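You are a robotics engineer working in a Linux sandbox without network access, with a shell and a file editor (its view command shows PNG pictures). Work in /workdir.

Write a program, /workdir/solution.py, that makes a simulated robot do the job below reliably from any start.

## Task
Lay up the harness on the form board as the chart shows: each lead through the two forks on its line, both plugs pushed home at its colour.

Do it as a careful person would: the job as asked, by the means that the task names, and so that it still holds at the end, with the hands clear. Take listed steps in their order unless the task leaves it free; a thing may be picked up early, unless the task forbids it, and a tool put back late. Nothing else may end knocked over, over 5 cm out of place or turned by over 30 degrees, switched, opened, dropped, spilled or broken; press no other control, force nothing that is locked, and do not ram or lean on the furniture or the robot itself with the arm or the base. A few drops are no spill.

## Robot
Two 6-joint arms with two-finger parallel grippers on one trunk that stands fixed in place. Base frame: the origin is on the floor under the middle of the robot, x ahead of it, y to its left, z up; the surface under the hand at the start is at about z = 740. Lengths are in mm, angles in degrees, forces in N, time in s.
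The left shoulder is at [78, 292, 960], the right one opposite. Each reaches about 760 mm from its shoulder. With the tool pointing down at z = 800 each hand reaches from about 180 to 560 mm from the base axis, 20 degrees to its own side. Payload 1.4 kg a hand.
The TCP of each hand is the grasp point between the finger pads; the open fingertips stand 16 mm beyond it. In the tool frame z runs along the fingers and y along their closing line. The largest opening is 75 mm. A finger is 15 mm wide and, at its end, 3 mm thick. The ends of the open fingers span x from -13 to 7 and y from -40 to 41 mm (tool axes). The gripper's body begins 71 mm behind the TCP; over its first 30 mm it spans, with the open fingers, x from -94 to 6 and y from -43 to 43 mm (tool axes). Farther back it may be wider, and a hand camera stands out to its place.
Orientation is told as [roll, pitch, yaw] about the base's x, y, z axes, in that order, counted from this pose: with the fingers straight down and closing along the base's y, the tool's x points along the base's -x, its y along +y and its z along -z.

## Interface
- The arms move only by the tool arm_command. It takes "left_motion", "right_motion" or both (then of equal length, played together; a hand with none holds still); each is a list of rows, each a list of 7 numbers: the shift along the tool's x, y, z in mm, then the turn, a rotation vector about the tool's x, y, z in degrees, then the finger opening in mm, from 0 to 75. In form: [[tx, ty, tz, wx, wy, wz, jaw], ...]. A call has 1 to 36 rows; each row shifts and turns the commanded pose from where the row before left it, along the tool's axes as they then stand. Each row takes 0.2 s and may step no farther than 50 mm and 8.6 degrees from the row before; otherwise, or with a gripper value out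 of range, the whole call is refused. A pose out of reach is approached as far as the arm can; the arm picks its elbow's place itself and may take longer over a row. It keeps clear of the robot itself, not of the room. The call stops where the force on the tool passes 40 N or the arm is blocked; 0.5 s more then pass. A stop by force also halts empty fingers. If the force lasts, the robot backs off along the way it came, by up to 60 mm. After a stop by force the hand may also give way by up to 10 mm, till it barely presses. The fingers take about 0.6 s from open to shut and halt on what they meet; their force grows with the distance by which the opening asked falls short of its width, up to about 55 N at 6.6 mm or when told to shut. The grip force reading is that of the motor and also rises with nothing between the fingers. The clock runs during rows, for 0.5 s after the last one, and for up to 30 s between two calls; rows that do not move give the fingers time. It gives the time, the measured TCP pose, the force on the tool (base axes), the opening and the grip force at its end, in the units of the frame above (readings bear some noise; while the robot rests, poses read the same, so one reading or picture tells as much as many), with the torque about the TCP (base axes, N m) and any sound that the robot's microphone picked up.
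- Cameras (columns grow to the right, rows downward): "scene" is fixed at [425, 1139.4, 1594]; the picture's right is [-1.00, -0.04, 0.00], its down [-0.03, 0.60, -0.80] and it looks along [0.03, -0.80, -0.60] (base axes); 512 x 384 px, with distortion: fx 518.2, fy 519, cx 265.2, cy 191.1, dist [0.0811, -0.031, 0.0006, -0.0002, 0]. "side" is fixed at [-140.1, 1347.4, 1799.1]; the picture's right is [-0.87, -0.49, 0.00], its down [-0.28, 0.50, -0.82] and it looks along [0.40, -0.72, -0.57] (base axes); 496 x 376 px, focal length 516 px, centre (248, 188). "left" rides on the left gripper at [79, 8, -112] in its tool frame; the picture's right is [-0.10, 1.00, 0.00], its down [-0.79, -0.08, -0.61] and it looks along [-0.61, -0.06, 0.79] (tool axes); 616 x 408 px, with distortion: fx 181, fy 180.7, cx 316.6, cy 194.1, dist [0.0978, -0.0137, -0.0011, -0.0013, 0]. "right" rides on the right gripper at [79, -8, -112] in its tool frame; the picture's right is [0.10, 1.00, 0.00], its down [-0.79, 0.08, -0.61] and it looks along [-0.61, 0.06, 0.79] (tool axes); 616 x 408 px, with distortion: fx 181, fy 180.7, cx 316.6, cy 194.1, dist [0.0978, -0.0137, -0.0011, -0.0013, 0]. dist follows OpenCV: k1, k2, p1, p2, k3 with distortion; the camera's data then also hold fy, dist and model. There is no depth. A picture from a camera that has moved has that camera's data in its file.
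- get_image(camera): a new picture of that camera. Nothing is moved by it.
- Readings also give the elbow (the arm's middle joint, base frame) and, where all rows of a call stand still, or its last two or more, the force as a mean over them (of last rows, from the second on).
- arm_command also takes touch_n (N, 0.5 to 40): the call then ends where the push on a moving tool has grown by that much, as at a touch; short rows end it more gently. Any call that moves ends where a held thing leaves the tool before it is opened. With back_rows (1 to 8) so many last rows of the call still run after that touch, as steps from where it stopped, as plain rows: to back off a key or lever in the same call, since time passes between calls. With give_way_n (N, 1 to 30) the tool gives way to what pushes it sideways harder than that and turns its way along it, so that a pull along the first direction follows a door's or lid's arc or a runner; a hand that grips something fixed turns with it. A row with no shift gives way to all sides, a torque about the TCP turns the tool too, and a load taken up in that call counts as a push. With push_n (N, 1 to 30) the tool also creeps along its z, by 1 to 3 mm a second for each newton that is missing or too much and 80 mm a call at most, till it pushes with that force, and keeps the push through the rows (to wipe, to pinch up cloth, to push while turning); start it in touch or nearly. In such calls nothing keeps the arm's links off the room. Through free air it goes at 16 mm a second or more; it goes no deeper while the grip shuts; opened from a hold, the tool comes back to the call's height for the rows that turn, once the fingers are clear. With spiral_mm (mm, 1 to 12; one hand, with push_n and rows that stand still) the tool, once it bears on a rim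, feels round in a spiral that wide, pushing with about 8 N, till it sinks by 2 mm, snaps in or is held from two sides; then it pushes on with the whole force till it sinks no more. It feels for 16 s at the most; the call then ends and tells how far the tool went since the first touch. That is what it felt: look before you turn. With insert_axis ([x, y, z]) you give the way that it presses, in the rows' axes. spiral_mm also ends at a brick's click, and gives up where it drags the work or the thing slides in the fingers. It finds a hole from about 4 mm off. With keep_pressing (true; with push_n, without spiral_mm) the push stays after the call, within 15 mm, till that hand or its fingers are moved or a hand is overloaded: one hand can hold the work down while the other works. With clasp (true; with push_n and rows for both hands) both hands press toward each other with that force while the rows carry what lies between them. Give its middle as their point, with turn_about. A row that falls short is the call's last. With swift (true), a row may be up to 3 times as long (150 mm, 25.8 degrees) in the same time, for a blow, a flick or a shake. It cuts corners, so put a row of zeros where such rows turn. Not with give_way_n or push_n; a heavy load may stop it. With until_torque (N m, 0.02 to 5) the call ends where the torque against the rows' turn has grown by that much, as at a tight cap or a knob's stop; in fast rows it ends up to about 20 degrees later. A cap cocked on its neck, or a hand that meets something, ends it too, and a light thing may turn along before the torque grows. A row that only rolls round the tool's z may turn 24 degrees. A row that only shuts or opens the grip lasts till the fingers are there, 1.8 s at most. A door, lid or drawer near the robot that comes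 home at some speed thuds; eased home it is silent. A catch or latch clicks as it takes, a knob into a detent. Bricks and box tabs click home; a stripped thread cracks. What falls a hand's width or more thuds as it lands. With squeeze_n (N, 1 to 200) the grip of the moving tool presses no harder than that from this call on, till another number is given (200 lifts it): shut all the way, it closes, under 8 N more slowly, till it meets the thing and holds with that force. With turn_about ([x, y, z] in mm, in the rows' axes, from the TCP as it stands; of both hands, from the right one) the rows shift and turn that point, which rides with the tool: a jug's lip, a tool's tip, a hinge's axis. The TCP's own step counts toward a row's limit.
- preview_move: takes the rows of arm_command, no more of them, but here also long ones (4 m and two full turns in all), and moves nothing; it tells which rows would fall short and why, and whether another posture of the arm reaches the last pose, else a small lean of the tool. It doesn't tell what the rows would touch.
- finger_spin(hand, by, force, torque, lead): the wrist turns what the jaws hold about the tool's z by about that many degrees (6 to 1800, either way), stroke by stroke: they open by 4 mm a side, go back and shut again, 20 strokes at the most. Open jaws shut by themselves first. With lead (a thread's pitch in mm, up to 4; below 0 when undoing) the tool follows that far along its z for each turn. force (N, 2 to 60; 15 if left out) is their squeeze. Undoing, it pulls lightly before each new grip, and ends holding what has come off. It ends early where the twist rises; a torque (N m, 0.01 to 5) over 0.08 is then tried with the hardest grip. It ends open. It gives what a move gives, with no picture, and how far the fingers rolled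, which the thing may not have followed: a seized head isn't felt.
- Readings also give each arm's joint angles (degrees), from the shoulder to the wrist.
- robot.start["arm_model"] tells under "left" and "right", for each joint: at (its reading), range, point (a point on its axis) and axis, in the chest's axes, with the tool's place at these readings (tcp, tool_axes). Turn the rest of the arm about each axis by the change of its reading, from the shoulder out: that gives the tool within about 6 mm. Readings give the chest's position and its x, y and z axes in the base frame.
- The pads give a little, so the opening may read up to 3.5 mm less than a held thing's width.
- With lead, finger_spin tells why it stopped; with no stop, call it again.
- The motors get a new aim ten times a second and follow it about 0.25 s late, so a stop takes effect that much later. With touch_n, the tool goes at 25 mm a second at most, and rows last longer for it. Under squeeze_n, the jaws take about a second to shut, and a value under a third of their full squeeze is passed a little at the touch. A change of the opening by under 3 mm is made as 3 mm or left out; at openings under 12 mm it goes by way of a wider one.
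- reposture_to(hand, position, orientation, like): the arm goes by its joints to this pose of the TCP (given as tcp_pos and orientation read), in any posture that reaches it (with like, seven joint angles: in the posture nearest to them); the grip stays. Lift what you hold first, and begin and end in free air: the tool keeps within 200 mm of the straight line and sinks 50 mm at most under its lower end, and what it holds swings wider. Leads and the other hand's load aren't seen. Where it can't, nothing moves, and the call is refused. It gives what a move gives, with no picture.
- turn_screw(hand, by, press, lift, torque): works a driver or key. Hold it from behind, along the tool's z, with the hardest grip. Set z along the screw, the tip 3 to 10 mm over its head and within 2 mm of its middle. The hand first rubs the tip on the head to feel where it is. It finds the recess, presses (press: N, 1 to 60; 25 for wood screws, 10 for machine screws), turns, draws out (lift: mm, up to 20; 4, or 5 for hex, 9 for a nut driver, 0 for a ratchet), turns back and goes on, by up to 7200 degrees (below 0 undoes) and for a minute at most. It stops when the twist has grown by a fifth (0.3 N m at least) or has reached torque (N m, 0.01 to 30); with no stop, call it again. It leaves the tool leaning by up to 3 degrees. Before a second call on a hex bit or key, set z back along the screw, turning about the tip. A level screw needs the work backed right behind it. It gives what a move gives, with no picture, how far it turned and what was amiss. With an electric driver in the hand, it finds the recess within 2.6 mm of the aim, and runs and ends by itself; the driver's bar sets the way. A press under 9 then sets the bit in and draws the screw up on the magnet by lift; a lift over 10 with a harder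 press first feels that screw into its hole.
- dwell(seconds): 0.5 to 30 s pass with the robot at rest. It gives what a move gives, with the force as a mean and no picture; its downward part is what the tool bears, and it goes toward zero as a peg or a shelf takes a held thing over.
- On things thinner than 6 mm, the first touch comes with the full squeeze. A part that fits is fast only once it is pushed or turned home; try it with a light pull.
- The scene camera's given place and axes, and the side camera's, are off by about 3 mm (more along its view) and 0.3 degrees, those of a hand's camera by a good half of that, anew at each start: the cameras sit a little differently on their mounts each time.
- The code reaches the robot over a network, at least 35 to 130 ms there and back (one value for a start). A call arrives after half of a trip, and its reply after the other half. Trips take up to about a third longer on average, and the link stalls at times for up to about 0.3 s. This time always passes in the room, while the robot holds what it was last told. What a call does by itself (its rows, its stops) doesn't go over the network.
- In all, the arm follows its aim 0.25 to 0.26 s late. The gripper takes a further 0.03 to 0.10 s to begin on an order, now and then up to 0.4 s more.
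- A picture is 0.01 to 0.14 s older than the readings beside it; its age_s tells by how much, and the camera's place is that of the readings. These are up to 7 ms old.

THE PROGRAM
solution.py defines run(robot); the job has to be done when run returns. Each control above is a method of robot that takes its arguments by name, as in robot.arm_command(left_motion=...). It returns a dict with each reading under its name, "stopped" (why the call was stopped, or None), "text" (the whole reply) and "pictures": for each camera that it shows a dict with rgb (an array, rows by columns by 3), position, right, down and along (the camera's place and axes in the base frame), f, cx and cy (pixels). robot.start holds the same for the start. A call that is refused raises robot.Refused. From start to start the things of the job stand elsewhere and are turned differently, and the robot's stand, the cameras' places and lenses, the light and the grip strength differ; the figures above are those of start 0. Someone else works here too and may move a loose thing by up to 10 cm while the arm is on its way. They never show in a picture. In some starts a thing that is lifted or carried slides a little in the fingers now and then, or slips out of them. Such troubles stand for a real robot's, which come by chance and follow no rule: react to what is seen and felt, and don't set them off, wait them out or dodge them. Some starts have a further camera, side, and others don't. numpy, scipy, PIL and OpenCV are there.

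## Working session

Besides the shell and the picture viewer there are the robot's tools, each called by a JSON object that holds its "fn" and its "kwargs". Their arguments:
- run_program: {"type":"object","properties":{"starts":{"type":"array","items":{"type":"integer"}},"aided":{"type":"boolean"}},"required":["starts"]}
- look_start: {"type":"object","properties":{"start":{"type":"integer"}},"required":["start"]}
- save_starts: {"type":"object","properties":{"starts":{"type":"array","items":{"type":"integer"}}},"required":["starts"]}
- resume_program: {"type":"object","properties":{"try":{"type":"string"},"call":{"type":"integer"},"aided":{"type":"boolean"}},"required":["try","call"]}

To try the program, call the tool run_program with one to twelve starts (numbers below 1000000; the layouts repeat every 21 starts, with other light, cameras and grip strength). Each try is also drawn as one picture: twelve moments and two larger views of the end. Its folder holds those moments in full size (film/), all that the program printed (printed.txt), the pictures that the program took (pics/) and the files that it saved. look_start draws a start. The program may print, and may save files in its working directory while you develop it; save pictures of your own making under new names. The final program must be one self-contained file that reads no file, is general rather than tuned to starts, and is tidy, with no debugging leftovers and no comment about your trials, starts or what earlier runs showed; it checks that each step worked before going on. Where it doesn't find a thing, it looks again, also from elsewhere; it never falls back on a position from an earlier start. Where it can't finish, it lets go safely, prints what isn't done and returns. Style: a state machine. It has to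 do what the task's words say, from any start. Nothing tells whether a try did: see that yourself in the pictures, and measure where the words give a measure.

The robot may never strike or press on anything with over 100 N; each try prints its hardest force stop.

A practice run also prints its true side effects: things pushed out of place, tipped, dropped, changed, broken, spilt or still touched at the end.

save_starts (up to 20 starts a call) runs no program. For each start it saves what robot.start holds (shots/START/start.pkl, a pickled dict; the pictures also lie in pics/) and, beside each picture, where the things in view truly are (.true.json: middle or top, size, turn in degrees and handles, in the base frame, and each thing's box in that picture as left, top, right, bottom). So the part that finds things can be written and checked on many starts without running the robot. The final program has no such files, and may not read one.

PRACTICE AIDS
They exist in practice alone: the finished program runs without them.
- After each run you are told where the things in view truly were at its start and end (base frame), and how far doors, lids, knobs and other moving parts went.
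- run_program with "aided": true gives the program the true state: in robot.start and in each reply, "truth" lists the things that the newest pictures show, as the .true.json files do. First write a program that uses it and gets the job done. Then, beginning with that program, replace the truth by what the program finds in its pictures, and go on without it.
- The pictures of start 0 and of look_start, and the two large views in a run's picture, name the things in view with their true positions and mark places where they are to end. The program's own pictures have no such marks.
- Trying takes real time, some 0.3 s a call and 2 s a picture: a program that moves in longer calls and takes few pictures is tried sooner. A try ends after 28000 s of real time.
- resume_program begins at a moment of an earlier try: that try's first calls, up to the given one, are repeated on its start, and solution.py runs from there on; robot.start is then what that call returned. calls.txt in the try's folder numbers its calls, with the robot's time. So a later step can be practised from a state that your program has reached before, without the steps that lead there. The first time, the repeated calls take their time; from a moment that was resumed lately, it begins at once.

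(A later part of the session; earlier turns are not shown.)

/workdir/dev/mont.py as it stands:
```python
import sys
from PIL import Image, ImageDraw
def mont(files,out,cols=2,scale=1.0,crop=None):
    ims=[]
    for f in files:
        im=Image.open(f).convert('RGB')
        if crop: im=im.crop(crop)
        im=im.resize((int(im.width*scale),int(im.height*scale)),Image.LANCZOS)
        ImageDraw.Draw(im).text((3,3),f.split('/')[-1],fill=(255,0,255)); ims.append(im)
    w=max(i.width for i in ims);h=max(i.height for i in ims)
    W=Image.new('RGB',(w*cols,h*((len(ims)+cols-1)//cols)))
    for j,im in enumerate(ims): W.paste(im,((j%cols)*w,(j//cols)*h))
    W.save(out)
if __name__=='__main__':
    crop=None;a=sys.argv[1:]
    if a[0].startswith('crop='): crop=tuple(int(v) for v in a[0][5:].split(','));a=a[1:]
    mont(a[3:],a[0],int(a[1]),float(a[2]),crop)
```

```bash
cd /workdir && cat src/e_plan.py src/f_find.py
```

```text
# ---------------------------------------------------------------- grips, reach and clearance

FINGERTIP, FINGER_EDGE, BOOT_WIDTH = 16.0, 5.5, 7.0
FORK_HEIGHT = 55.0
OBSTACLES = np.vstack([HOUSINGS, [[(-BOARD_HALF[0], -BOARD_HALF[1], -40), (BOARD_HALF[0], BOARD_HALF[1], 0)]],
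                       [[(x - 21, y - 5, 0), (x + 21, y + 5, FORK_HEIGHT)] for x, y in FORKS]])


def hand_spheres(opening):
    """Centres (tool frame) and radii that outline the fingers, the gripper's body, its camera and its motor."""
    spheres = []
    for z in (16, 11, 5, -3, -12, -22, -33, -44, -55, -66):
        thickness = np.interp(-z, (-16, 12, 41, 66), (3, 8.5, 21, 28))
        for x, y in itertools.product(np.linspace(z - 22, FINGER_EDGE, 2 + (16 - z) // 12), (1, 0, -1)):
            spheres.append((x, y * (opening / 2 + thickness), z, 0))
    spheres += [(x, y, -79, 8) for x in np.linspace(-86, -2, 6) for y in np.linspace(-37, 37, 5)]
    spheres += [(86, 0, -120, 38), (35, 0, -135, 25), (-44, 0, -125, 42)]
    spheres = np.array(spheres, float)
    return spheres[:, :3], spheres[:, 3]


HAND_CENTRES, HAND_RADII = hand_spheres(14)


def boot_grip(roll, tilt):
    """The tool's pose in the plug's frame: fingers shut on the round boot, their straight edge behind the body."""
    lean = np.radians([abs(roll), tilt])
    rotation = turn(roll * Y) @ turn(-tilt * X) @ np.array([[0, 1, 0], [1, 0, 0], [0, 0, -1.0]])
    beyond = (BODY_HALF[2] - 1 - (BOOT_WIDTH / 2 + 3) * np.sin(lean[0])) / np.cos(lean[0]) - 6 * abs(np.sin(lean[1]))
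    edge = np.array([0, -BODY_HALF[1] - (BODY_HALF[2] if tilt > 0 else beyond) * abs(np.tan(lean[1])), 0])
    return pose(edge - rotation @ [FINGER_EDGE, 0, FINGERTIP - max(beyond, 3.5)], rotation)


def clearance(chain, board, tool):
    """How far the hand and wrist keep from the board's fittings and the table; the fingertips may come closer."""
    joints = chain.frames(chain.solve(tool)[0])[0]
    centres = apply(inv(board), np.vstack([apply(tool, HAND_CENTRES), joints[3:5], (joints[2] + 2 * joints[3]) / 3]))
    gaps = np.maximum(OBSTACLES[:, 0] - centres[:, None], centres[:, None] - OBSTACLES[:, 1])
    distance = norm(np.maximum(gaps, 0)) + np.minimum(gaps.max(2), 0)
    lying = centres[:, 2] + BOARD_THICKNESS
    tips = np.r_[HAND_CENTRES[:, 2] > 0, False, False, False]
    on_board = gaps[:, len(HOUSINGS), :2].max(1) < -4
    distance[tips & on_board, len(HOUSINGS)] += 8
    lying[tips] += 8
    return float(np.min(np.minimum(distance.min(1), lying) - np.r_[HAND_RADII, 50, 45, 40]))


def room(arm, board, tool):
    """How comfortably an arm stands at a pose: below 0 where it can't reach or would touch something."""
    reach = arm.chain.margin(arm.as_read(tool)) - 3
    return reach if reach < 0 else min(reach, 4 * (clearance(arm.chain, board, tool) - 1.5))


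def plan_grip(arm, board, plug, stops=()):
    """The easiest grip on a lying plug that also serves at the stops (plug poses): its cost and the grip, or None."""
    best = None
    rolls, tilts = (range(-35, 36, 5), (0, 10, -10)) if stops else (range(-60, 61, 5), range(-30, 31, 10))
    for cost, roll, tilt in sorted((abs(r) + 1.5 * abs(t), r, t) for r in rolls for t in tilts):
        if best and cost >= best[0]:
            break
        grip, least = boot_grip(roll, tilt), np.inf
        for place in (plug, shifted(plug, 50 * Z), *stops):
            least = min(least, room(arm, board, place @ grip))
            if least < 0:
                break
        cost += 0.8 * max(0, 18 - least)
        if least >= 0 and (not best or cost < best[0]):
            best = cost, grip
    return best


def facing(position, way):
    """A level plug's pose with its nose pointing that way."""
    return pose(position, turn(np.degrees(np.arctan2(-way[0], way[1])) * Z))


def socket_poses(colour):
    """Poses (board frame) of a lead's two plugs when they are home."""
    a, _, b, _ = LINES[colour]
    return (facing([a[0], a[1] - BODY_HALF[1], HOLE_HEIGHT], Y), facing([b[0], b[1] + BODY_HALF[1], HOLE_HEIGHT], -Y))


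def laying_poses(colour):
    """Poses (board frame) of a lead's plugs that let it sag into both its forks."""
    first, second = (np.r_[FORKS[i], 0] for i in (0, LINES[colour][1]))
    inward = 4 * np.sign(second[0]) * X
    way = unit(second - first - 2 * inward)
    a = first + inward - 95 * way
    return facing(a + 42 * Z, -way), facing(a + (LEAD_LENGTH[colour] - 10) * way + 52 * Z, way)


# ---------------------------------------------------------------- finding the board and the plugs

TABLE_HEIGHT = 740.0


def plan_grid(x_range, y_range, z, cell):
    xs, ys = np.arange(*x_range, cell), np.arange(*y_range, cell)
    return np.stack(np.broadcast_arrays(xs[:, None], ys[None], z), -1).astype(float)


def find_board(view):
    """The board's pose as a view shows it, and how many of its marks fit; None where it doesn't show."""
    cell, half = 4.0, (65, 95)
    grid = plan_grid((100, 1000), (-800, 800), TABLE_HEIGHT + BOARD_THICKNESS, cell)
    pixels = view.project(grid)
    plan = np.where(view.open_at(pixels), np.minimum(sample(view.maps["white"], pixels), 0.8), 0.3).astype(np.float32)
    local = plan_grid(*[(-h * cell, (h + 0.5) * cell) for h in half], 0, cell)
    guesses = []
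    for yaw in range(-24, 25, 3):
        beyond = (np.abs(local @ turn(yaw * Z))[..., :2] - BOARD_HALF).max(-1)
        inside, outside = (beyond < 0) & (beyond > -30), (beyond > 0) & (beyond < 24)
        pattern = (inside / inside.sum() - outside / outside.sum()).astype(np.float32)
        _, score, _, (j, i) = cv2.minMaxLoc(cv2.matchTemplate(plan, pattern, cv2.TM_CCORR))
        guesses.append((score, pose(grid[i + half[0], j + half[1]], turn(yaw * Z))))
    guess = max(guesses, key=lambda g: g[0])[1]
    state, _, fitting, shown = view.fit_board(np.eye(4), inv(guess) @ view.camera, (12, 12, 5, 0.3, 0.3, 2),
                                              spans=(5, 4, 3, 2.5, 2))
    if fitting < max(50, 0.4 * shown):
        return None
    return guess @ inv(nudged(np.eye(4), state)), fitting


def rest_height(points):
    """Height of the surface (board frame) under points: the board or the table."""
    return np.where(np.all(np.abs(points[..., :2]) < BOARD_HALF, -1), 0.0, -BOARD_THICKNESS)


def plug_probes():
    """Points in a lying plug's frame that should show its colour, and points around it that should not."""
    inside = [(x, y, z) for x in (-7, 0, 7) for y in (-11, -4, 4, 11) for z in (-3, 6)]
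    inside += [(x, y, 1) for x in (-4, 4) for y in (17, 23)] * 3 + [(0, y, -3) for y in (-28, -34, -40)]
    outside = [(x, y, 0) for x in (-17, 17) for y in (-12, -4, 4, 12)] + [(x, 32, 0) for x in (-6, 0, 6)]
    outside += [(x, y, 0) for x in (-1, 1) for x, y in ((13 * x, 23), (9 * x, -21), (9 * x, -27))] + [(0, -19, 0)] * 2
    return np.array(inside, float), np.array(outside, float)


PROBES_INSIDE, PROBES_OUTSIDE = plug_probes()


def find_plugs(view, board, colour):
    """Plugs of a colour that lie on the table or the board: pairs of a worth up to 1 and a pose, best first."""
    cell = 2.5
    grid = plan_grid((-230, 380), (-700, 700), 0, cell)
    grid[..., 2] = rest_height(grid) + BODY_HALF[2]
    pixels = view.project(apply(board, grid))
    plan = sample(view.purity(colour), pixels) * view.open_at(pixels, 1)
    bulk, around = cv2.blur(plan, (7, 7)), cv2.blur(plan, (33, 33))
    peaks = (bulk > 0.5) & (around < 0.45) & (bulk + 1e-3 >= cv2.dilate(bulk, np.ones((9, 9), np.uint8)))
    count, _, _, middles = cv2.connectedComponentsWithStats(cv2.dilate(peaks.astype(np.uint8), np.ones((3, 3), np.uint8)))
    eye, found = apply(inv(board), view.camera[:3, 3]), []
    turns = np.array([turn(yaw * Z) for yaw in range(0, 360, 10)])
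    shifts = plan_grid((-12, 13), (-12, 13), 0, 3).reshape(-1, 3)
    ring = 42 * turns[::2, :, 0] - BODY_HALF[2] * Z
    for j, i in np.round(middles[1:count]).astype(int):
        middle = grid[i, j]
        if ray_hits_boxes(middle, (eye - middle)[None], HOUSINGS + [[2.0], [-2.0]], 1)[0]:
            continue
        on_paper = np.mean(sample(view.maps["white"], view.project(apply(board, middle + ring))) > 0.45) > 0.4
        if on_paper and np.any(np.abs(middle[:2]) > BOARD_HALF + 25):
            continue
        worth = 0
        for probes, sign in ((PROBES_INSIDE, 1), (PROBES_OUTSIDE, -1)):
            points = middle + shifts[:, None, None] + np.einsum("tij,pj->tpi", turns, probes)
            worth = worth + sign * sample(view.purity(colour), view.project(apply(board, points))).mean(-1)
        s, t = np.unravel_index(worth.argmax(), worth.shape)
        place = middle + shifts[s]
        place[2] = rest_height(place) + BODY_HALF[2]
        found.append((float(worth[s, t]), board @ pose(place, turns[t])))
    kept = []
    for worth, plug in sorted(found, key=lambda f: -f[0]):
        if worth > 0.4 and all(norm(plug[:3, 3] - other[:3, 3]) > 30 for _, other in kept):
            kept.append((worth, plug))
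    return kept
```

```bash
cd /workdir && cat src/g_job.py dev/e9.py dev/trace.py dev/mk.sh dev/lib.py
```

```text
# ---------------------------------------------------------------- handling one plug

LOOSE, HELD, HOME = "loose", "held", "home"
CARRY_HEIGHT = 125.0
LYING_SPREAD, HELD_SPREAD = (5, 5, 0.3, 0.7, 0.7, 8), (0.7, 1.0, 0.7, 5, 2.5, 3)


class End:
    """One end of a lead with the hand that works it."""

    def __init__(self, rig, colour, index):
        self.rig, self.colour, self.index, self.arm = rig, colour, index, rig.arms[index]
        self.socket = rig.board @ socket_poses(colour)[index]
        self.laying = rig.board @ laying_poses(colour)[index]
        self.stops = (self.socket, self.before_socket(15), self.laying)
        self.state, self.lying, self.hold, self.final = LOOSE, None, None, False

    def before_socket(self, gap, offset=(0, 0)):
        return self.socket @ pose([offset[0], -NOSE_LENGTH - gap, offset[1]])

    def tool_for(self, plug):
        return plug @ inv(self.hold)

    @property
    def plug(self):
        return self.socket if self.state == HOME else self.arm.tool @ self.hold if self.state == HELD else self.lying

    def raised(self, tool, height):
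        """The tool's pose, lifted to at least that height over the board."""
        return shifted(tool, max(0, self.rig.board[2, 3] + height - tool[2, 3]) * Z)

    def travel(self, tool):
        """Brings the empty hand over the fittings to a pose."""
        self.rig.move({self.arm: self.raised(self.arm.tool, 100)}, {self.arm: self.raised(tool, 100)}, {self.arm: tool})

    def sight(self, reach):
        """Finds the lying plug anew, within reach of where it was; tells whether it is there."""
        view, board = self.rig.look(self.arm), self.rig.board
        plug, share = view.fit_plug(board, self.colour, self.lying, LYING_SPREAD)
        if share < 0.7:
            guesses = [p for _, p in find_plugs(view, board, self.colour) if norm(p[:3, 3] - self.lying[:3, 3]) < reach]
            fits = [view.fit_plug(board, self.colour, p, LYING_SPREAD) for p in guesses[:4]]
            plug, share = max(fits + [(plug, share)], key=lambda f: f[1])
        trace("sight", self, view, plug, share)
        if share > 0.5:
            self.lying = plug
        return share > 0.5

    def pick(self, grip):
        """Takes the plug by its boot; tells whether the hand holds it. Breaks off if the plug has moved."""
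        rig, arm, planned = self.rig, self.arm, self.lying
        slant = abs(grip[0, 2])
        upward = np.sign(grip[2, 1]) * Y

        def tool(back, out, opening):
            """Short of the plug by back, drawn out along the fingers, the lower fingertip kept off the table."""
            spare = (opening - BOOT_WIDTH) / 2 * min(1, 1.5 * slant)
            drawn = self.lying @ pose([0, -back, 0]) @ grip @ pose(spare * upward)
            return shifted(drawn, -out * (drawn[:3, 2] * [1, 1, 0]))

        arm.jaw = 18
        self.travel(shifted(tool(5, 10, 18), 75 * Z))
        for height in (22, None):
            if not self.sight(150):
                self.lying = None
                return False
            change = step_between(planned, self.lying)
            if norm(change[:3]) > 12 or abs(change[5]) > 10:
                return False
            if height:
                rig.move({arm: shifted(tool(5, 10, 18), height * Z)}, stride=20)
        rig.settle(arm, shifted(tool(5, 10, 18), 20 * Z), tolerance=1.5, tries=2)
        rig.move({arm: shifted(tool(5, 10, 18), 2 * Z)}, {arm: shifted(tool(5, 0, 18), 1 * Z)}, stride=7, keep_lag=True)
        rig.settle(arm, tool(5, 0, 18), tolerance=1.3)
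        rig.set_jaws({arm: 13}, 1)
        for _ in range(4):
            rig.move({arm: tool(-3, 0, 13)}, stride=3, keep_lag=True)
            view = rig.look(arm)
            self.lying, share = view.fit_plug(rig.board, self.colour, self.lying, LYING_SPREAD)
            short = apply(inv(self.lying), view.tool[:3, 3]) - apply(inv(self.lying), tool(0, 0, 13)[:3, 3])
            trace("butt", self, view, self.lying, share, short)
            if short[1] > -1.3 and short[2] < 2:
                break
        arm.jaw = 0
        rig.move({arm: shifted(tool(-1, 0, BOOT_WIDTH), -1.5 * Z)}, stride=2, keep_lag=True)
        rig.set_jaws({arm: 0}, 3)
        view = rig.look(arm)
        plug, share = view.fit_plug(rig.board, self.colour, self.lying, (5, 5, 0.7, 2, 2, 6))
        self.hold, self.lying = inv(view.tool) @ plug, plug
        trace("shut", self, view, plug, share)
        if share > 0.5 and self.grip_is_sound():
            self.state = HELD
            return True
        self.let_go()
        return False

    def grip_is_sound(self):
        boot = apply(self.hold, BOOT)
        return 5 < self.arm.width < 9 and -3 < boot[0] < 7 and abs(boot[1]) < 5 and boot[2] < FINGERTIP - 0.5

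    def check_hold(self):
        """Measures anew how the plug sits in the fingers; tells whether it is still held."""
        view = self.rig.look(self.arm)
        guess = view.tool @ self.hold
        plug, share = view.fit_plug(self.rig.board, self.colour, guess, HELD_SPREAD, BOOT)
        if share < 0.7:
            again = view.fit_plug(self.rig.board, self.colour, guess, (2, 4, 4, 12, 6, 6), BOOT, (14, 11, 8, 6, 4, 3, 2, 2))
            if again[1] > share + 0.1:
                plug, share = again
        trace("hold", self, view, plug, share)
        if share > 0.4:
            self.hold = inv(view.tool) @ plug
        return share > 0.4 and self.arm.width > 3.5

    def let_go(self):
        """Opens the fingers a little and draws them up and away from the plug."""
        self.rig.set_jaws({self.arm: 16})
        tool = self.arm.tool
        clear = shifted(tool, -12 * tool[:3, 2] - 3 * tool[:3, 0] + 6 * Z)
        self.rig.move({self.arm: clear}, {self.arm: shifted(clear, 45 * Z)}, stride=12)

    def nose_place(self):
        """Where the nose's tip stands from the middle of the socket's mouth, in the socket's axes."""
        return apply(inv(self.socket) @ self.plug, NOSE_TIP) - BODY_HALF[1] * Y

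    def insert(self, offset):
        """Feeds the nose into the socket's mouth and, if it enters, pushes the plug home; tells whether it is."""
        rig, arm, way = self.rig, self.arm, self.socket[:3, 1]
        rig.move({arm: self.tool_for(self.before_socket(7, offset))}, stride=6, keep_lag=True)
        for _ in range(6):
            rig.settle(arm, self.tool_for(self.before_socket(4.5, offset)), apply(self.hold, NOSE_TIP), 0.5, 2)
            if not self.check_hold():
                return False
            if norm(self.nose_place()[::2] - offset) < 1.1:
                break
        nose, start, gap = apply(self.hold, NOSE_TIP), arm.aim, -self.nose_place()[1]
        ahead = arm.joint_step(np.r_[way, 0, 0, 0], nose)
        rig.set_joints(arm, start + (gap + 1) * ahead, 3)
        depth = 2.0
        for force, least in ((3, 1.0), (9, 3.5), (22, 5), (27, 5), (32, 5)):
            pushed = rig.set_joints(arm, start + (gap + depth + 2) * ahead + arm.yield_to(force * way, nose), 4, 2)
            held = self.check_hold()
            depth = self.nose_place()[1]
            trace("push", self, force, self.nose_place())
            if depth > 10.3 or depth < least or not held or not pushed:
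                break
        rig.set_joints(arm, start + (gap + depth) * ahead, 4)
        if depth > 10.3:
            return True
        rig.set_joints(arm, start - 3 * ahead - arm.yield_to(3 * way, nose), 3)
        rig.set_joints(arm, start - 3 * ahead)
        return False


def run(robot):
    robot=Spy(robot); rig=Rig(robot)
    Bs=[find_board(View(robot.start['pictures'][c])) for c in ('scene','side')]
    rig.board=pose([530,50*round(np.mean([b[0][1,3] for b in Bs if b])/50),752])
    T=robot.truth['things'] if isinstance(robot.truth,dict) else robot.truth
    try:
      for a in rig.arms: rig.look(a)
      for col in ('red','green'):
        ends=[End(rig,col,i) for i in (0,1)]
        P=sorted([tplug(t) for t in T if t['name']==col+' plug'],key=lambda p:-p[1,3])
        for e,p in zip(ends,P): e.lying=p
        for e in ends[::-1]:
            for k in range(3):
                c,G=plan_grip(e.arm,rig.board,e.lying,e.stops); print('grip',c,turn_of(G[:3,:3]@np.array([[0,1,0],[1,0,0],[0,0,-1.]])))
                if e.pick(G): break
        A,B=ends
        def both(f): return {e.arm:e.tool_for(f(e)) for e in ends}
        rig.move(both(lambda e:shifted(e.plug,30*Z)),both(lambda e:shifted(e.plug,140*Z)),both(lambda e:shifted(e.laying,85*Z)),stride=20)
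        for e in ends: e.check_hold(); rig.settle(e.arm,e.tool_for(shifted(e.laying,85*Z)),tolerance=2,tries=2)
        robot.get_image(camera='scene')
        rig.move(both(lambda e:e.laying),stride=10,keep_lag=True)
        robot.get_image(camera='scene'); robot.get_image(camera='side')
        b=rig.board[:3,3]; fk=b+np.r_[FORKS[LINES[col][1]],0]; way=unit((B.socket[:3,3]-fk)*[1,1,0])
        rest=LEAD_LENGTH[col]-norm((A.socket[:3,3]-b)[:2]-FORKS[0])-146-15
        rig.move({A.arm:A.tool_for(shifted(A.before_socket(15),22*Z)),B.arm:B.tool_for(facing(fk+rest*way+52*Z,way))},{A.arm:A.tool_for(A.before_socket(15))},stride=10)
        robot.get_image(camera='scene')
        for e in ends:
            if e is B:
                rig.move({B.arm:B.tool_for(shifted(B.before_socket(15),32*Z))},{B.arm:B.tool_for(B.before_socket(15))},stride=8); robot.get_image(camera='scene'); rig.look(A.arm)
            e.check_hold()
            for off in ((0,0),(0,2),(0,-2),(0,0)):
                if e.insert(np.array(off)): break
            e.let_go(); e.state=HOME; print(robot.plug(col,e.socket[:3,3]))
            if e is A: e.travel(pose(b+[-20,120,170],A.arm.tool[:3,:3])); rig.look(A.arm)
        robot.get_image(camera='scene'); robot.get_image(camera='side'); rig.look(A.arm)
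    finally: robot.dump()
import pickle,time
np.set_printoptions(precision=1,suppress=True,linewidth=200)
SPY=None
class Spy:
    def __init__(s,robot):
        global SPY; SPY=s
        s.robot=robot; s.start=robot.start; s.Refused=robot.Refused; s.log=[]; s.truth=robot.start.get('truth'); s.n=0; s.t0=time.time(); s.ev=[]; s.pic=None
    def __getattr__(s,name):
        f=getattr(s.robot,name)
        def g(**kw):
            r=f(**kw); s.n+=1
            if r.get('truth'): s.truth=r['truth']
            s.log.append((name,kw,{k:v for k,v in r.items() if k!='pictures'}))
            if name!='get_image' and name!='preview_move':
                ex=[l for l in r['text'].split('\n') if l.split(':')[0] not in r and 'joints allow' not in l]
                if r['stopped'] or ex or 'sound' in r: print('   #',s.n,r['stopped'],ex,r.get('sound'))
            return r
        return g
    def dump(s): pickle.dump(s.log,open('log.pkl','wb')); pickle.dump(s.ev,open('ev.pkl','wb')); print('real',round(time.time()-s.t0))
    def plug(s,col,near):
        if not s.truth: return None
        T=s.truth['things'] if isinstance(s.truth,dict) else s.truth
        T=[t for t in T if t['name']==col+' plug']
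        return min(T,key=lambda t:norm(np.array(t['centre'])-near)) if T else None
def tplug(t):
    R=turn(t['yaw']*Z); return pose(np.array(t['centre'])+[0,0,.5]-2*R[:,1],R)
def trace(tag,e,*a):
    name=e.colour[0]+'AB'[e.index] if hasattr(e,'index') else ''
    if a and isinstance(a[0],View):
        v,p,s=a[:3]; t=SPY.plug(e.colour,p[:3,3]); H=inv(v.tool)@p
        SPY.ev.append((SPY.n,tag,e.colour,e.index,v.camera,v.tool,p,s,t,e.rig.board))
        d=''
        if t: d=f"err {apply(p,[0,2,0])-t['centre']} y{(np.degrees(np.arctan2(-p[0,1],p[1,1]))-t['yaw']+180)%360-180:.0f} p{np.degrees(np.arccos(p[2,1]))-t['tilt']:.0f}"
        print(SPY.n,tag,name,v.counts,f'{s:.2f}','boot',apply(H,BOOT),turn_of(H[:3,:3]@np.array([[0,1,0],[1,0,0],[0,0,-1.]])),'w',e.arm.width,d,*a[3:])
    else: print(SPY.n,tag,name,*a,e.arm.force if tag=='push' else '')
#!/bin/bash
cd /workdir; cat src/[a-z]*.py dev/trace.py "$@" > solution.py; python3 -m py_compile solution.py
import glob,pickle,json,sys
from PIL import Image
for f in sorted(glob.glob('/workdir/src/*.py')): exec(compile(open(f).read(),f,'exec'))
np.set_printoptions(precision=2,suppress=True,linewidth=190)
def load_pic(path):
    path=path.replace('.png','').replace('.json','')
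    p=json.load(open(path+'.json')); p['rgb']=np.array(Image.open(path+'.png').convert('RGB')); return p
def save(img,name): Image.fromarray(img).save(name)
def crop_overlay(v,pts,centre,half=40,z=6,more=()):
    c=np.round(centre).astype(int); im=cv2.copyMakeBorder(v.raw.astype(np.uint8),200,200,200,200,cv2.BORDER_CONSTANT)
    c=np.clip(c,-100,700)
    im=cv2.resize(im[c[1]+200-half:c[1]+200+half,c[0]+200-half:c[0]+200+half],None,fx=z,fy=z,interpolation=cv2.INTER_CUBIC)
    for P,col in ((pts,(255,0,255)),(more,(0,255,255))):
        for p in P: cv2.circle(im,tuple(int(x*16) for x in (p-c+half+.5)*z-.5),24,col,-1,cv2.LINE_AA,4)
    return im
def tile(ims,cols):
    ims=list(ims)+[np.zeros_like(ims[0])]*(-len(ims)%cols)
    return np.vstack([np.hstack(ims[k:k+cols]) for k in range(0,len(ims),cols)])
```

```bash
cd /workdir && cat runs/014_start0/printed.txt | cut -c1-170 | head -150
```

```text
grip 30.55858876831703 [ 0. 30.  0.]
4 sight rB (182, 200) 0.93 boot [ 9.4 41.1 89.9] [-29.5   0.1  -1.1] w 18.1 err [ 0.  -0.3  0.4] y0 p-0
6 sight rB (168, 197) 0.85 boot [ 9.9 14.1 40.5] [-30.1   1.3   0.4] w 18.1 err [-0.1 -0.3  0.2] y-0 p-0
13 butt rB (154, 209) 0.83 boot [ 5.5  2.4 13.5] [-30.9   2.    2.1] w 13.2 err [-0.   0.4  0. ] y-2 p-1 [ 0.9 -3.5  1.2]
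15 butt rB (156, 196) 0.83 boot [ 0.6  1.6 14.3] [-30.5   1.    0.6] w 13.2 err [-0.7  0.2 -0.1] y-2 p-1 [1.7 1.1 1.4]
18 shut rB (156, 195) 0.85 boot [ 0.5 -0.2 14.8] [-31.2   0.7   0.8] w 7.0 err [ 0.2 -0.  -1. ] y-1 p-3
grip 7.715157436456946 [0. 0. 0.]
20 sight rA (262, 274) 0.86 boot [ 2.2 -2.9 89.5] [ 1.  -0.3  0.5] w 18.4 err [-0.4 -0.2  0.5] y-0 p0
22 sight rA (237, 273) 0.93 boot [ 2.4 -1.7 35.7] [-1.1 -0.  -0.7] w 18.4 err [-0.  -0.3  0.6] y1 p-0
31 butt rA (200, 252) 0.67 boot [2.3 1.5 9.7] [ 0.6 -0.5  1.3] w 13.3 err [-0.9  0.1  0.7] y0 p-0 [-1.6 -0.9  0.1]
34 shut rA (206, 260) 0.93 boot [2.8 1.8 9.4] [0.5 2.6 0.9] w 6.8 err [-0.  -0.1  0.5] y-0 p-3
36 hold rA (200, 235) 0.81 boot [2.2 1.7 9.7] [ 2.1 -1.2  0.9] w 6.8 err [ 0.3 -0.6 -0.6] y-0 p5
39 hold rB (195, 198) 0.96 boot [ 0.9  0.1 15.1] [-30.8   2.    0.2] w 7.0 err [ 0.3  0.8 -1.4] y-1 p1
48 hold rA (164, 170) 0.81 boot [2.3 1.7 9.9] [ 2.4 -1.   0.8] w 6.8 err [-0.1  0.1 -0.8] y0 p-1
52 hold rA (151, 156) 0.87 boot [ 2.6  1.5 10.2] [3.4 3.1 1. ] w 6.8 err [-0.6  0.  -0.1] y-0 p-5
55 hold rA (151, 155) 0.82 boot [ 2.8  1.4 10.3] [4.1 4.6 0.9] w 6.8 err [ 0.2  0.  -0.2] y-0 p-9
55 push rA 3 [0.4 2.1 1.2] [ 0.  -3.4  0.4]
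57 hold rA (155, 159) 0.92 boot [ 3.8  1.6 10.4] [3.4 6.  0.9] w 6.8 err [-0.2  0.8  0.5] y-0 p-11
57 push rA 9 [-0.   6.8  2.7] [-0.1 -7.9  1.3]
59 hold rA (89, 166) 0.90 boot [ 4.2  1.6 10.4] [2.8 6.9 1. ] w 6.8 err [-0.1  5.4  0.6] y-1 p-12
59 push rA 22 [ 0.1 12.3  3.1] [ -0.3 -19.8   0.4]
{'name': 'red plug', 'centre': [551.0, 303.0, 772.0], 'size': [20.0, 15.0, 48.0], 'yaw': -2.0, 'tilt': 89, 'foot_top_z': [764.0, 780.0]}
68 hold rB (115, 128) 0.90 boot [ 1.1  0.  15.4] [-30.8   3.8   0.7] w 7.0 err [ 0.9  0.  -1. ] y-2 p2
72 hold rB (107, 114) 0.84 boot [ 0.7  0.3 15.7] [-29.2   2.7  -0.3] w 6.9 err [ 1.5  1.2 -2.8] y-1 p1
75 hold rB (115, 123) 0.75 boot [ 1.1  0.1 15.8] [-29.5   5.9   0.2] w 6.9 err [ 0.8  0.9 -1.8] y-1 p-1
78 hold rB (109, 121) 0.81 boot [ 1.1  0.  15.9] [-29.8   5.9   0.6] w 6.9 err [ 1.5  1.1 -1.8] y-2 p2
81 hold rB (108, 119) 0.82 boot [ 1.   0.1 16.2] [-30.3   6.7   0.5] w 6.9 err [ 1.   1.  -1.4] y-2 p2
81 push rB 3 [-0.6 -1.1  3.1] [ 2.3  5.4 -0.8]
88 hold rB (112, 123) 0.74 boot [ 0.7 -0.  15.9] [-30.3   5.    0.5] w 6.9 err [ 0.9  1.4 -2.1] y-2 p5
91 hold rB (113, 123) 0.81 boot [ 1.1  0.  15.8] [-29.7   5.    0.3] w 6.9 err [ 1.2  0.9 -2.1] y-1 p4
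94 hold rB (112, 126) 0.74 boot [ 1.4  0.  15.7] [-30.2   6.3   0.7] w 6.9 err [ 0.8  0.6 -1.1] y-2 p2
97 hold rB (112, 123) 0.79 boot [ 1.6  0.  15.3] [-30.7   7.3   0.9] w 6.9 err [ 0.2  0.4 -0.5] y-2 p3
100 hold rB (106, 112) 0.86 boot [ 1.1  0.2 15.5] [-30.5   3.4  -0.1] w 6.9 err [ 0.7  0.5 -2.1] y-1 p7
103 hold rB (108, 120) 0.81 boot [ 1.1  0.3 15.7] [-31.    5.2  -0.1] w 6.9 err [ 0.8  0.4 -2.2] y-1 p1
106 hold rB (110, 122) 0.78 boot [ 1.3  0.2 15.7] [-30.3   5.6   0.1] w 6.9 err [ 1.2  0.7 -1.7] y-2 p1
106 push rB 3 [ 0.1 -0.8  4.9] [-1.1  2.5 -0.1]
113 hold rB (106, 113) 0.84 boot [ 1.   0.1 16. ] [-31.    5.1   0.5] w 6.9 err [ 1.6  1.4 -1.7] y-1 p3
116 hold rB (104, 111) 0.81 boot [ 0.7  0.2 16. ] [-30.6   1.8  -0. ] w 6.9 err [ 2.   1.7 -3.1] y0 p6
119 hold rB (106, 118) 0.81 boot [ 0.8  0.1 15.9] [-30.    4.4   0.2] w 6.8 err [ 1.2  1.2 -2.5] y-1 p-0
122 hold rB (107, 117) 0.90 boot [ 1.3  0.1 15.7] [-31.5   5.5   0.4] w 6.8 err [ 1.   0.2 -1.6] y-1 p1
125 hold rB (108, 115) 0.91 boot [ 1.5  0.  15.7] [-31.9   6.9   0.7] w 6.8 err [ 1.1  0.7 -0.9] y-2 p1
128 hold rB (104, 110) 0.87 boot [ 1.7 -0.  15.6] [-33.7   9.6   1. ] w 6.8 err [1.  0.  0.2] y-3 p-1
131 hold rB (105, 110) 0.79 boot [ 1.2 -0.  15.7] [-33.    7.1   1.1] w 6.8 err [ 0.4  0.8 -0.7] y-2 p3
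131 push rB 3 [ 1.  -1.  -5.4] [ 0.5  3.6 -0.2]
138 hold rB (103, 113) 0.82 boot [ 0.8  0.  16. ] [-31.5   5.5   0.6] w 6.8 err [ 1.1  1.3 -2.3] y-2 p5
141 hold rB (100, 110) 0.90 boot [ 1.  -0.  16.4] [-31.6   5.4   1. ] w 6.8 err [ 1.1  1.1 -1.9] y-2 p6
141 push rB 3 [-0.2  0.7 -0.3] [ 2.5  5.2 -0.6]
{'name': 'red plug', 'centre': [620.0, -92.0, 759.0], 'size': [20.0, 15.0, 48.0], 'yaw': -169.0, 'tilt': 90, 'foot_top_z': [752.0, 767.0]}
grip 0.0 [0. 0. 0.]
151 sight gB (161, 168) 0.88 boot [ 2.   6.2 88.7] [-1.  -0.1  0.2] w 18.8 err [0.6 0.6 0.4] y-0 p-0
153 sight gB (167, 189) 0.85 boot [ 1.3  3.6 35.3] [-0.6 -0.   0.7] w 18.8 err [0.3 0.7 0.4] y-1 p-0
159 butt gB (149, 204) 0.76 boot [ 3.6 -0.4  9.8] [0.2 0.5 0.5] w 12.8 err [0.4 0.4 0.4] y-1 p-0 [ 0.4 -2.   0.3]
161 butt gB (148, 194) 0.83 boot [ 3.3 -0.3  9.6] [0.3 1.1 0.3] w 12.9 err [0.3 0.8 0.6] y-1 p-0 [ 0.3 -1.6  0.2]
163 butt gB (144, 196) 0.78 boot [ 3.2 -0.   9.6] [ 0.1  1.5 -0.1] w 12.9 err [0.2 0.6 0.6] y-1 p-1 [ 0.  -1.4  0.2]
165 butt gB (157, 200) 0.75 boot [ 0.1 -1.2  9.7] [-1.  -0.8  0.1] w 12.8 err [-0.3  1.2  0.9] y-1 p-1 [1.4 1.3 0.2]
168 shut gB (161, 206) 0.84 boot [ 0.3 -0.6  9.4] [-0.3 -0.2  0.3] w 7.0 err [-0.4  1.   0.7] y-1 p-3
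grip 0.0 [0. 0. 0.]
170 sight gA (160, 189) 0.86 boot [-11.6  -4.8  88.4] [-0.1 -0.1  0.6] w 16.6 err [-0.3 -1.6  0.5] y-0 p-0
grip 0.0 [0. 0. 0.]
172 sight gA (154, 188) 0.95 boot [10.4 -7.  93.8] [ 0.7  0.7 -0.1] w 16.6 err [ 0.1 -1.2  0.5] y-0 p-0
174 sight gA (176, 211) 0.91 boot [ 9.4 -5.2 36.7] [-0.3  0.8 -0.3] w 16.6 err [-0.3 -1.7  0.4] y0 p-0
183 butt gA (194, 233) 0.77 boot [ 4.6  2.  10.6] [ 0.4  0.1 -0.7] w 12.8 err [-0.5 -0.8  0.5] y1 p-0 [-2.2 -3.1  1.1]
185 butt gA (190, 232) 0.82 boot [ 4.6  1.8 10.6] [ 0.4  1.  -0.3] w 12.9 err [-0.6 -0.9  0.6] y0 p-1 [-1.9 -2.9  1.1]
187 butt gA (190, 230) 0.79 boot [ 4.3  1.2 10.4] [0.4 1.6 0.2] w 12.9 err [-0.7 -0.9  0.7] y-0 p-1 [-1.2 -2.6  1. ]
189 butt gA (193, 230) 0.77 boot [ 4.1  0.9 10.4] [0.4 1.7 0.5] w 12.9 err [-0.7 -0.9  0.7] y-1 p-1 [-1.  -2.3  1. ]
192 shut gA (195, 235) 0.85 boot [ 2.7  2.5 10.9] [-5.1  2.8  0.3] w 6.3 err [-0.6 -1.6 -0.2] y1 p-4
194 hold gA (189, 245) 0.87 boot [ 3.   2.4 11.1] [-4.6  0.   0.2] w 6.3 err [-0.6 -0.7 -1.5] y1 p3
197 hold gB (182, 217) 0.84 boot [ 1.3 -0.4  9.9] [ 0.1 -2.5 -0.2] w 7.0 err [-0.   0.4 -0.3] y-0 p5
206 hold gA (152, 166) 0.89 boot [ 3.2  2.4 11.3] [-4.5  1.9  0.4] w 6.3 err [-0.4 -0.4 -1.6] y0 p-3
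210 hold gA (153, 162) 0.86 boot [ 3.6  2.4 11.3] [-4.6  3.7  0.5] w 6.3 err [ 0.4 -0.3 -1.2] y0 p-1
213 hold gA (154, 162) 0.86 boot [ 3.9  2.4 11.3] [-4.2  4.7  0.4] w 6.3 err [ 0.5 -0.2 -1.1] y1 p-2
213 push gA 3 [-2.4  0.  -1.9] [ 0.1 -4.9  0.3]
220 hold gA (154, 166) 0.85 boot [ 3.9  2.4 11.3] [-4.4  5.4  0.4] w 6.3 err [ 0.2  0.4 -0.2] y0 p2
223 hold gA (156, 166) 0.85 boot [ 3.9  2.4 11.1] [-4.6  5.8  0.6] w 6.3 err [ 0.6 -0.   0.1] y0 p3
226 hold gA (158, 169) 0.85 boot [ 4.   2.5 11.1] [-4.5  5.4  0.5] w 6.3 err [-0.1 -0.2 -0.2] y1 p5
229 hold gA (160, 166) 0.91 boot [ 4.2  2.5 11. ] [-4.3  4.3  0.1] w 6.1 err [-0.1 -0.1 -0.1] y1 p8
229 push gA 3 [0.6 1.1 2.1] [-0.8 -2.8 -0.6]
231 hold gA (159, 166) 0.94 boot [ 3.9  2.5 11. ] [-3.9  2.8 -0.3] w 6.1 err [-0.  -0.5 -0.4] y1 p10
231 push gA 9 [0.5 1.7 1.3] [-1.5 -8.4 -1.9]
238 hold gA (155, 162) 0.87 boot [ 4.1  2.5 10.9] [-4.4  1.6 -0.2] w 6.1 err [ 0.7 -0.1 -1. ] y0 p5
241 hold gA (157, 164) 0.88 boot [ 4.   2.5 10.8] [-4.3  1.  -0.4] w 6.1 err [-0.1  0.3 -0.6] y0 p3
244 hold gA (154, 162) 0.93 boot [ 4.1  2.5 10.6] [-4.1  1.7 -0.2] w 6.1 err [-0.2 -0.3 -0.8] y1 p1
247 hold gA (155, 164) 0.90 boot [ 4.   2.4 10.5] [-4.2  1.8 -0.1] w 6.1 err [0.2 0.2 0.2] y1 p1
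250 hold gA (155, 164) 0.93 boot [ 4.   2.4 10.3] [-4.   1.3 -0.1] w 6.1 err [ 0.6 -0.3 -0.7] y1 p3
253 hold gA (155, 164) 0.90 boot [ 4.2  2.5 10.3] [-3.9  1.  -0.2] w 6.1 err [ 0.1  0.3 -0.1] y0 p4
256 hold gA (153, 160) 0.91 boot [ 4.2  2.5 10.3] [-3.4  1.7 -0.4] w 6.1 err [0.4 0.1 0.1] y0 p3
256 push gA 3 [-0.7  0.3 -3.8] [ 0.3 -5.1 -0.4]
263 hold gA (157, 164) 0.85 boot [ 4.3  2.5 10.3] [-4.   1.2 -0.3] w 6.1 err [0.5 0.2 0. ] y0 p3
266 hold gA (158, 165) 0.90 boot [ 4.2  2.5 10.2] [-3.8  0.9 -0.4] w 6.1 err [-0.1 -0.   0.1] y0 p4
269 hold gA (156, 163) 0.88 boot [ 4.3  2.6 10.3] [-4.1  0.3 -0.5] w 6.1 err [ 0.1  0.2 -0.7] y0 p3
272 hold gA (156, 163) 0.88 boot [ 4.4  2.5 10.3] [-3.9  0.7 -0.4] w 6.1 err [ 0.1  0.3 -0.6] y1 p0
275 hold gA (155, 164) 0.89 boot [ 4.3  2.6 10.3] [-4.  -0.2 -0.5] w 6.1 err [ 0.3  0.4 -0.7] y0 p2
278 hold gA (155, 163) 0.91 boot [ 4.3  2.5 10.4] [-4.  -0.2 -0.4] w 6.1 err [ 0.2  0.2 -0.6] y0 p1
281 hold gA (155, 164) 0.89 boot [ 4.2  2.5 10.3] [-3.9 -0.2 -0.6] w 6.1 err [ 0.6  0.6 -0.3] y1 p0
281 push gA 3 [-0.4  1.8  0.1] [ 0.4 -2.1  0.6]
283 hold gA (156, 163) 0.89 boot [ 4.1  2.5 10.2] [-3.9 -0.9 -0.7] w 6.1 err [-0.2 -0.1 -0.6] y1 p-0
283 push gA 9 [-0.2  2.1 -0.4] [ 0.9 -7.9  0.4]
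{'name': 'green plug', 'centre': [502.0, 278.0, 760.0], 'size': [20.0, 15.0, 48.0], 'yaw': 17.0, 'tilt': 89, 'foot_top_z': [752.0, 767.0]}
294 hold gB (126, 149) 0.78 boot [ 1.7 -0.5 10.1] [ 2.9 -4.5  1.2] w 6.8 err [ 0.4 -0.5 -1.2] y-1 p2
297 hold gB (127, 151) 0.80 boot [ 1.6 -0.5 10.3] [ 2.6 -1.7  0.8] w 6.8 err [-0.1  0.1 -0.7] y-1 p-1
299 hold gB (126, 151) 0.84 boot [ 1.6 -0.5 10.6] [ 3.  -1.6  0.9] w 6.8 err [-0.1  0.1 -1.1] y-1 p-1
301 hold gB (128, 151) 0.84 boot [ 1.6 -0.5 10.9] [ 3.1 -1.3  0.9] w 6.8 err [-0.1  0.3 -1.4] y-1 p-2
303 hold gB (128, 152) 0.83 boot [ 1.5 -0.4 11.2] [ 3.2 -1.2  0.8] w 6.8 err [-0.1  0.3 -1.6] y-1 p-2
305 hold gB (129, 152) 0.83 boot [ 1.5 -0.4 11.4] [ 3.2 -0.7  0.8] w 6.8 err [-0.1  0.4 -1.6] y-1 p-2
307 hold gB (128, 151) 0.83 boot [ 1.5 -0.4 11.5] [ 3.3 -0.6  0.8] w 6.8 err [-0.1  0.4 -0.7] y-1 p-2
310 hold gB (144, 168) 0.67 boot [ 1.6 -0.5 12. ] [3.3 2.7 0.7] w 6.8 err [ 0.4  0.  -0.9] y-1 p-12
310 push gB 3 [ 7.9 22.4 35.6] [-0.7 -0.3 -0.7]
{'name': 'green plug', 'centre': [397.0, -137.0, 750.0], 'size': [20.0, 15.0, 48.0], 'yaw': 149.0, 'tilt': 79, 'foot_top_z': [738.0, 761.0]}
real 659
```

View /workdir/start0/pics/000_scene.png

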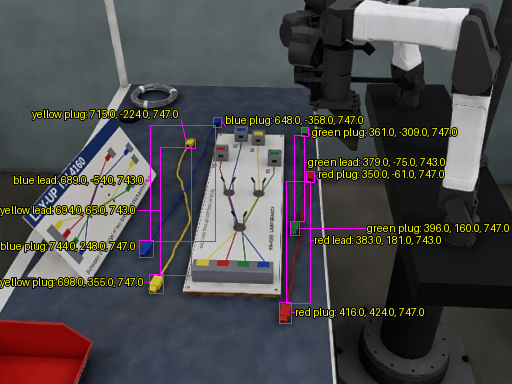

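```bash
cd /workdir && cat > /tmp/a.py <<'E'
import pickle,numpy as np
L=pickle.load(open('runs/014_start0/log.pkl','rb'))
for i in range(286,312):
    n,kw,r=L[i]
    if n=='arm_command':
        ex=[l for l in r['text'].split('\n') if l.split(':')[0] not in r]
        print(i+1,list(kw),len(list(kw.values())[0]),r['right_tcp_pos'],r['right_orientation'],r['right_joint angles'],r['stopped'],ex)
E
python3 /tmp/a.py
```

```text
287 ['left_motion'] 4 [446.7, -114.6, 815.1] [1.8, 2.9, 71.0] [29.7, 53.2, 0.0, 65.7, 64.5, 90.6, -41.2] None []
288 ['left_motion'] 7 [446.7, -114.6, 815.0] [1.8, 2.9, 71.0] [29.7, 53.2, 0.0, 65.7, 64.5, 90.6, -41.2] None []
289 ['left_motion'] 9 [446.6, -114.5, 815.0] [1.8, 2.9, 71.0] [29.7, 53.2, 0.0, 65.7, 64.6, 90.6, -41.2] None []
291 ['right_motion'] 17 [452.2, -65.5, 816.8] [1.6, 2.3, 83.2] [35.2, 59.5, 0.0, 53.2, 70.1, 90.6, -47.9] None []
295 ['right_motion'] 8 [452.3, -65.4, 816.8] [1.6, 2.3, 83.2] [35.2, 59.5, 0.0, 53.2, 70.1, 90.6, -47.9] None []
296 ['right_motion'] 3 [451.5, -63.8, 814.5] [1.9, 2.5, 84.0] [35.5, 60.1, 0.0, 52.7, 70.3, 90.6, -48.5] None []
298 ['right_motion'] 3 [451.6, -63.8, 814.5] [1.9, 2.5, 84.0] [35.5, 60.0, 0.0, 52.7, 70.3, 90.6, -48.5] None []
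300 ['right_motion'] 3 [451.6, -63.7, 814.5] [1.9, 2.5, 84.0] [35.5, 60.1, 0.0, 52.7, 70.3, 90.6, -48.5] None []
302 ['right_motion'] 3 [451.6, -63.7, 814.5] [1.9, 2.5, 84.0] [35.5, 60.1, 0.0, 52.7, 70.3, 90.6, -48.5] None []
304 ['right_motion'] 3 [451.6, -63.6, 814.5] [1.9, 2.5, 84.0] [35.5, 60.1, 0.0, 52.7, 70.3, 90.6, -48.5] None []
306 ['right_motion'] 3 [451.6, -63.6, 814.4] [1.9, 2.5, 84.0] [35.5, 60.1, 0.0, 52.7, 70.3, 90.6, -48.5] None []
308 ['right_motion'] 4 [451.6, -63.6, 814.4] [1.9, 2.5, 84.0] [35.5, 60.1, 0.0, 52.7, 70.3, 90.6, -48.5] None []
309 ['right_motion'] 6 [448.7, -81.2, 812.1] [2.6, 6.2, 84.0] [34.8, 60.4, 0.0, 53.4, 72.2, 93.0, -49.0] None []
311 ['right_motion'] 5 [449.7, -84.4, 807.5] [3.7, 5.0, 84.1] [33.9, 60.4, 0.0, 54.4, 71.3, 91.5, -50.0] None []
312 ['right_motion'] 4 [449.9, -84.6, 807.5] [3.7, 4.9, 84.0] [33.8, 60.3, 0.0, 54.4, 71.3, 91.4, -50.0] None []
```

```bash
cd /workdir && cat > /tmp/a.py <<'E'
import pickle,numpy as np
L=pickle.load(open('runs/014_start0/log.pkl','rb'))
for i in (290,294,295,297):
    n,kw,r=L[i]
    print(np.round(kw['right_motion'],1).sum(0)); print(r['text'][:900][-500:]); print([l for l in r['text'].split('\n') if 'allow' in l or 'reach' in l])
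E
python3 /tmp/a.py; ls runs/014_start0/pics | tail -30 | head -20
```

```text
[-71.9   4.   28.7   1.1   0.  -17.6   0. ]
 [-1.4, -1.3, 0.4]
right_torque: [0.0, 0.03, -0.04]
right_gripper_width: 6.8
right_grip_force: 55.0
right_joint angles: [35.2, 59.5, 0.0, 53.2, 70.1, 90.6, -47.9]
right_elbow: [261.9, -156.9, 1094.0]
right hand out of reach, approached as far as the arm can: row 9 (row 9: the arm would meet the other arm; short by 8.0 mm and 2.0 degrees)
right joints allow a turn about the tool's z of: [0.0, -70.0]
chest position: [-0.1, 0.1, 960.0]
chest axes: [[1.0, 0.0, 0.0], [0.0, 1.0, 0.0], [0.0, 0.0, 1.0]]
['right hand out of reach, approached as far as the arm can: row 9 (row 9: the arm would meet the other arm; short by 8.0 mm and 2.0 degrees)', "right joints allow a turn about the tool's z of: [0.0, -70.0]"]
[-18.3  -0.5  35.4  -2.8   2.8  -7.    0. ]
 [-1.8, -1.3, 0.7]
right_torque: [0.02, 0.0, -0.01]
right_gripper_width: 6.8
right_grip_force: 54.7
right_joint angles: [35.2, 59.5, 0.0, 53.2, 70.1, 90.6, -47.9]
right_elbow: [261.9, -156.9, 1094.0]
right hand out of reach, approached as far as the arm can: row 1 (row 1: the arm would meet the other arm; short by 6.0 mm and 1.0 degrees)
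right joints allow a turn about the tool's z of: [0.0, -70.0]
chest position: [-0.1, 0.1, 960.0]
chest axes: [[1.0, 0.0, 0.0], [0.0, 1.0, 0.0], [0.0, 0.0, 1.0]]
['right hand out of reach, approached as far as the arm can: row 1 (row 1: the arm would meet the other arm; short by 6.0 mm and 1.0 degrees)', "right joints allow a turn about the tool's z of: [0.0, -70.0]"]
[-12.    2.2  30.4  -0.4   0.4  -7.    0. ]
-1.4, -1.3, -0.9]
right_torque: [0.03, 0.0, -0.04]
right_gripper_width: 6.8
right_grip_force: 55.0
right_joint angles: [35.5, 60.1, 0.0, 52.7, 70.3, 90.6, -48.5]
right_elbow: [263.1, -156.1, 1092.0]
right hand out of reach, approached as far as the arm can: row 1 (row 1: the arm would meet the other arm; short by 13.0 mm and 3.0 degrees)
right joints allow a turn about the tool's z of: [0.0, -70.0]
chest position: [-0.1, 0.1, 960.0]
chest axes: [[1.0, 0.0, 0.0], [0.0, 1.0, 0.0], [0.0, 0.0, 1.0]]
['right hand out of reach, approached as far as the arm can: row 1 (row 1: the arm would meet the other arm; short by 13.0 mm and 3.0 degrees)', "right joints allow a turn about the tool's z of: [0.0, -70.0]"]
[-11.3   0.4  28.9  -0.8  -1.4  -5.8   0. ]
1.4, -1.1, -0.3]
right_torque: [0.02, 0.01, -0.04]
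right_gripper_width: 6.8
right_grip_force: 55.4
right_joint angles: [35.5, 60.0, 0.0, 52.7, 70.3, 90.6, -48.5]
right_elbow: [263.1, -156.1, 1092.0]
right hand out of reach, approached as far as the arm can: row 1 (row 1: the arm would meet the other arm; short by 14.0 mm and 3.0 degrees)
right joints allow a turn about the tool's z of: [0.0, -70.0]
chest position: [-0.1, 0.1, 960.0]
chest axes: [[1.0, 0.0, 0.0], [0.0, 1.0, 0.0], [0.0, 0.0, 1.0]]
['right hand out of reach, approached as far as the arm can: row 1 (row 1: the arm would meet the other arm; short by 14.0 mm and 3.0 degrees)', "right joints allow a turn about the tool's z of: [0.0, -70.0]"]
317_left.json
317_left.png
325_left.json
325_left.png
327_scene.json
327_scene.png
328_left.json
328_left.png
329_right.json
329_right.png
332_right.json
332_right.png
334_right.json
334_right.png
336_right.json
336_right.png
338_right.json
338_right.png
340_right.json
340_right.png
```

```bash
cd /workdir && ls runs/014_start0/pics | grep -E "scene|side" | grep png | tr '\n' ' '; python3 dev/mont.py crop=150,90,340,330 /tmp/m.png 4 2.2 runs/014_start0/pics/05*_scene.png runs/014_start0/pics/078_scene.png runs/014_start0/pics/171_scene.png runs/014_start0/pics/23*_scene.png runs/014_start0/pics/327_scene.png
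```

```text
000_scene.png 000_side.png 050_scene.png 052_scene.png 053_side.png 055_scene.png 078_scene.png 171_scene.png 172_side.png 229_scene.png 231_scene.png 232_side.png 234_scene.png 327_scene.png 349_scene.png 350_side.png 
```

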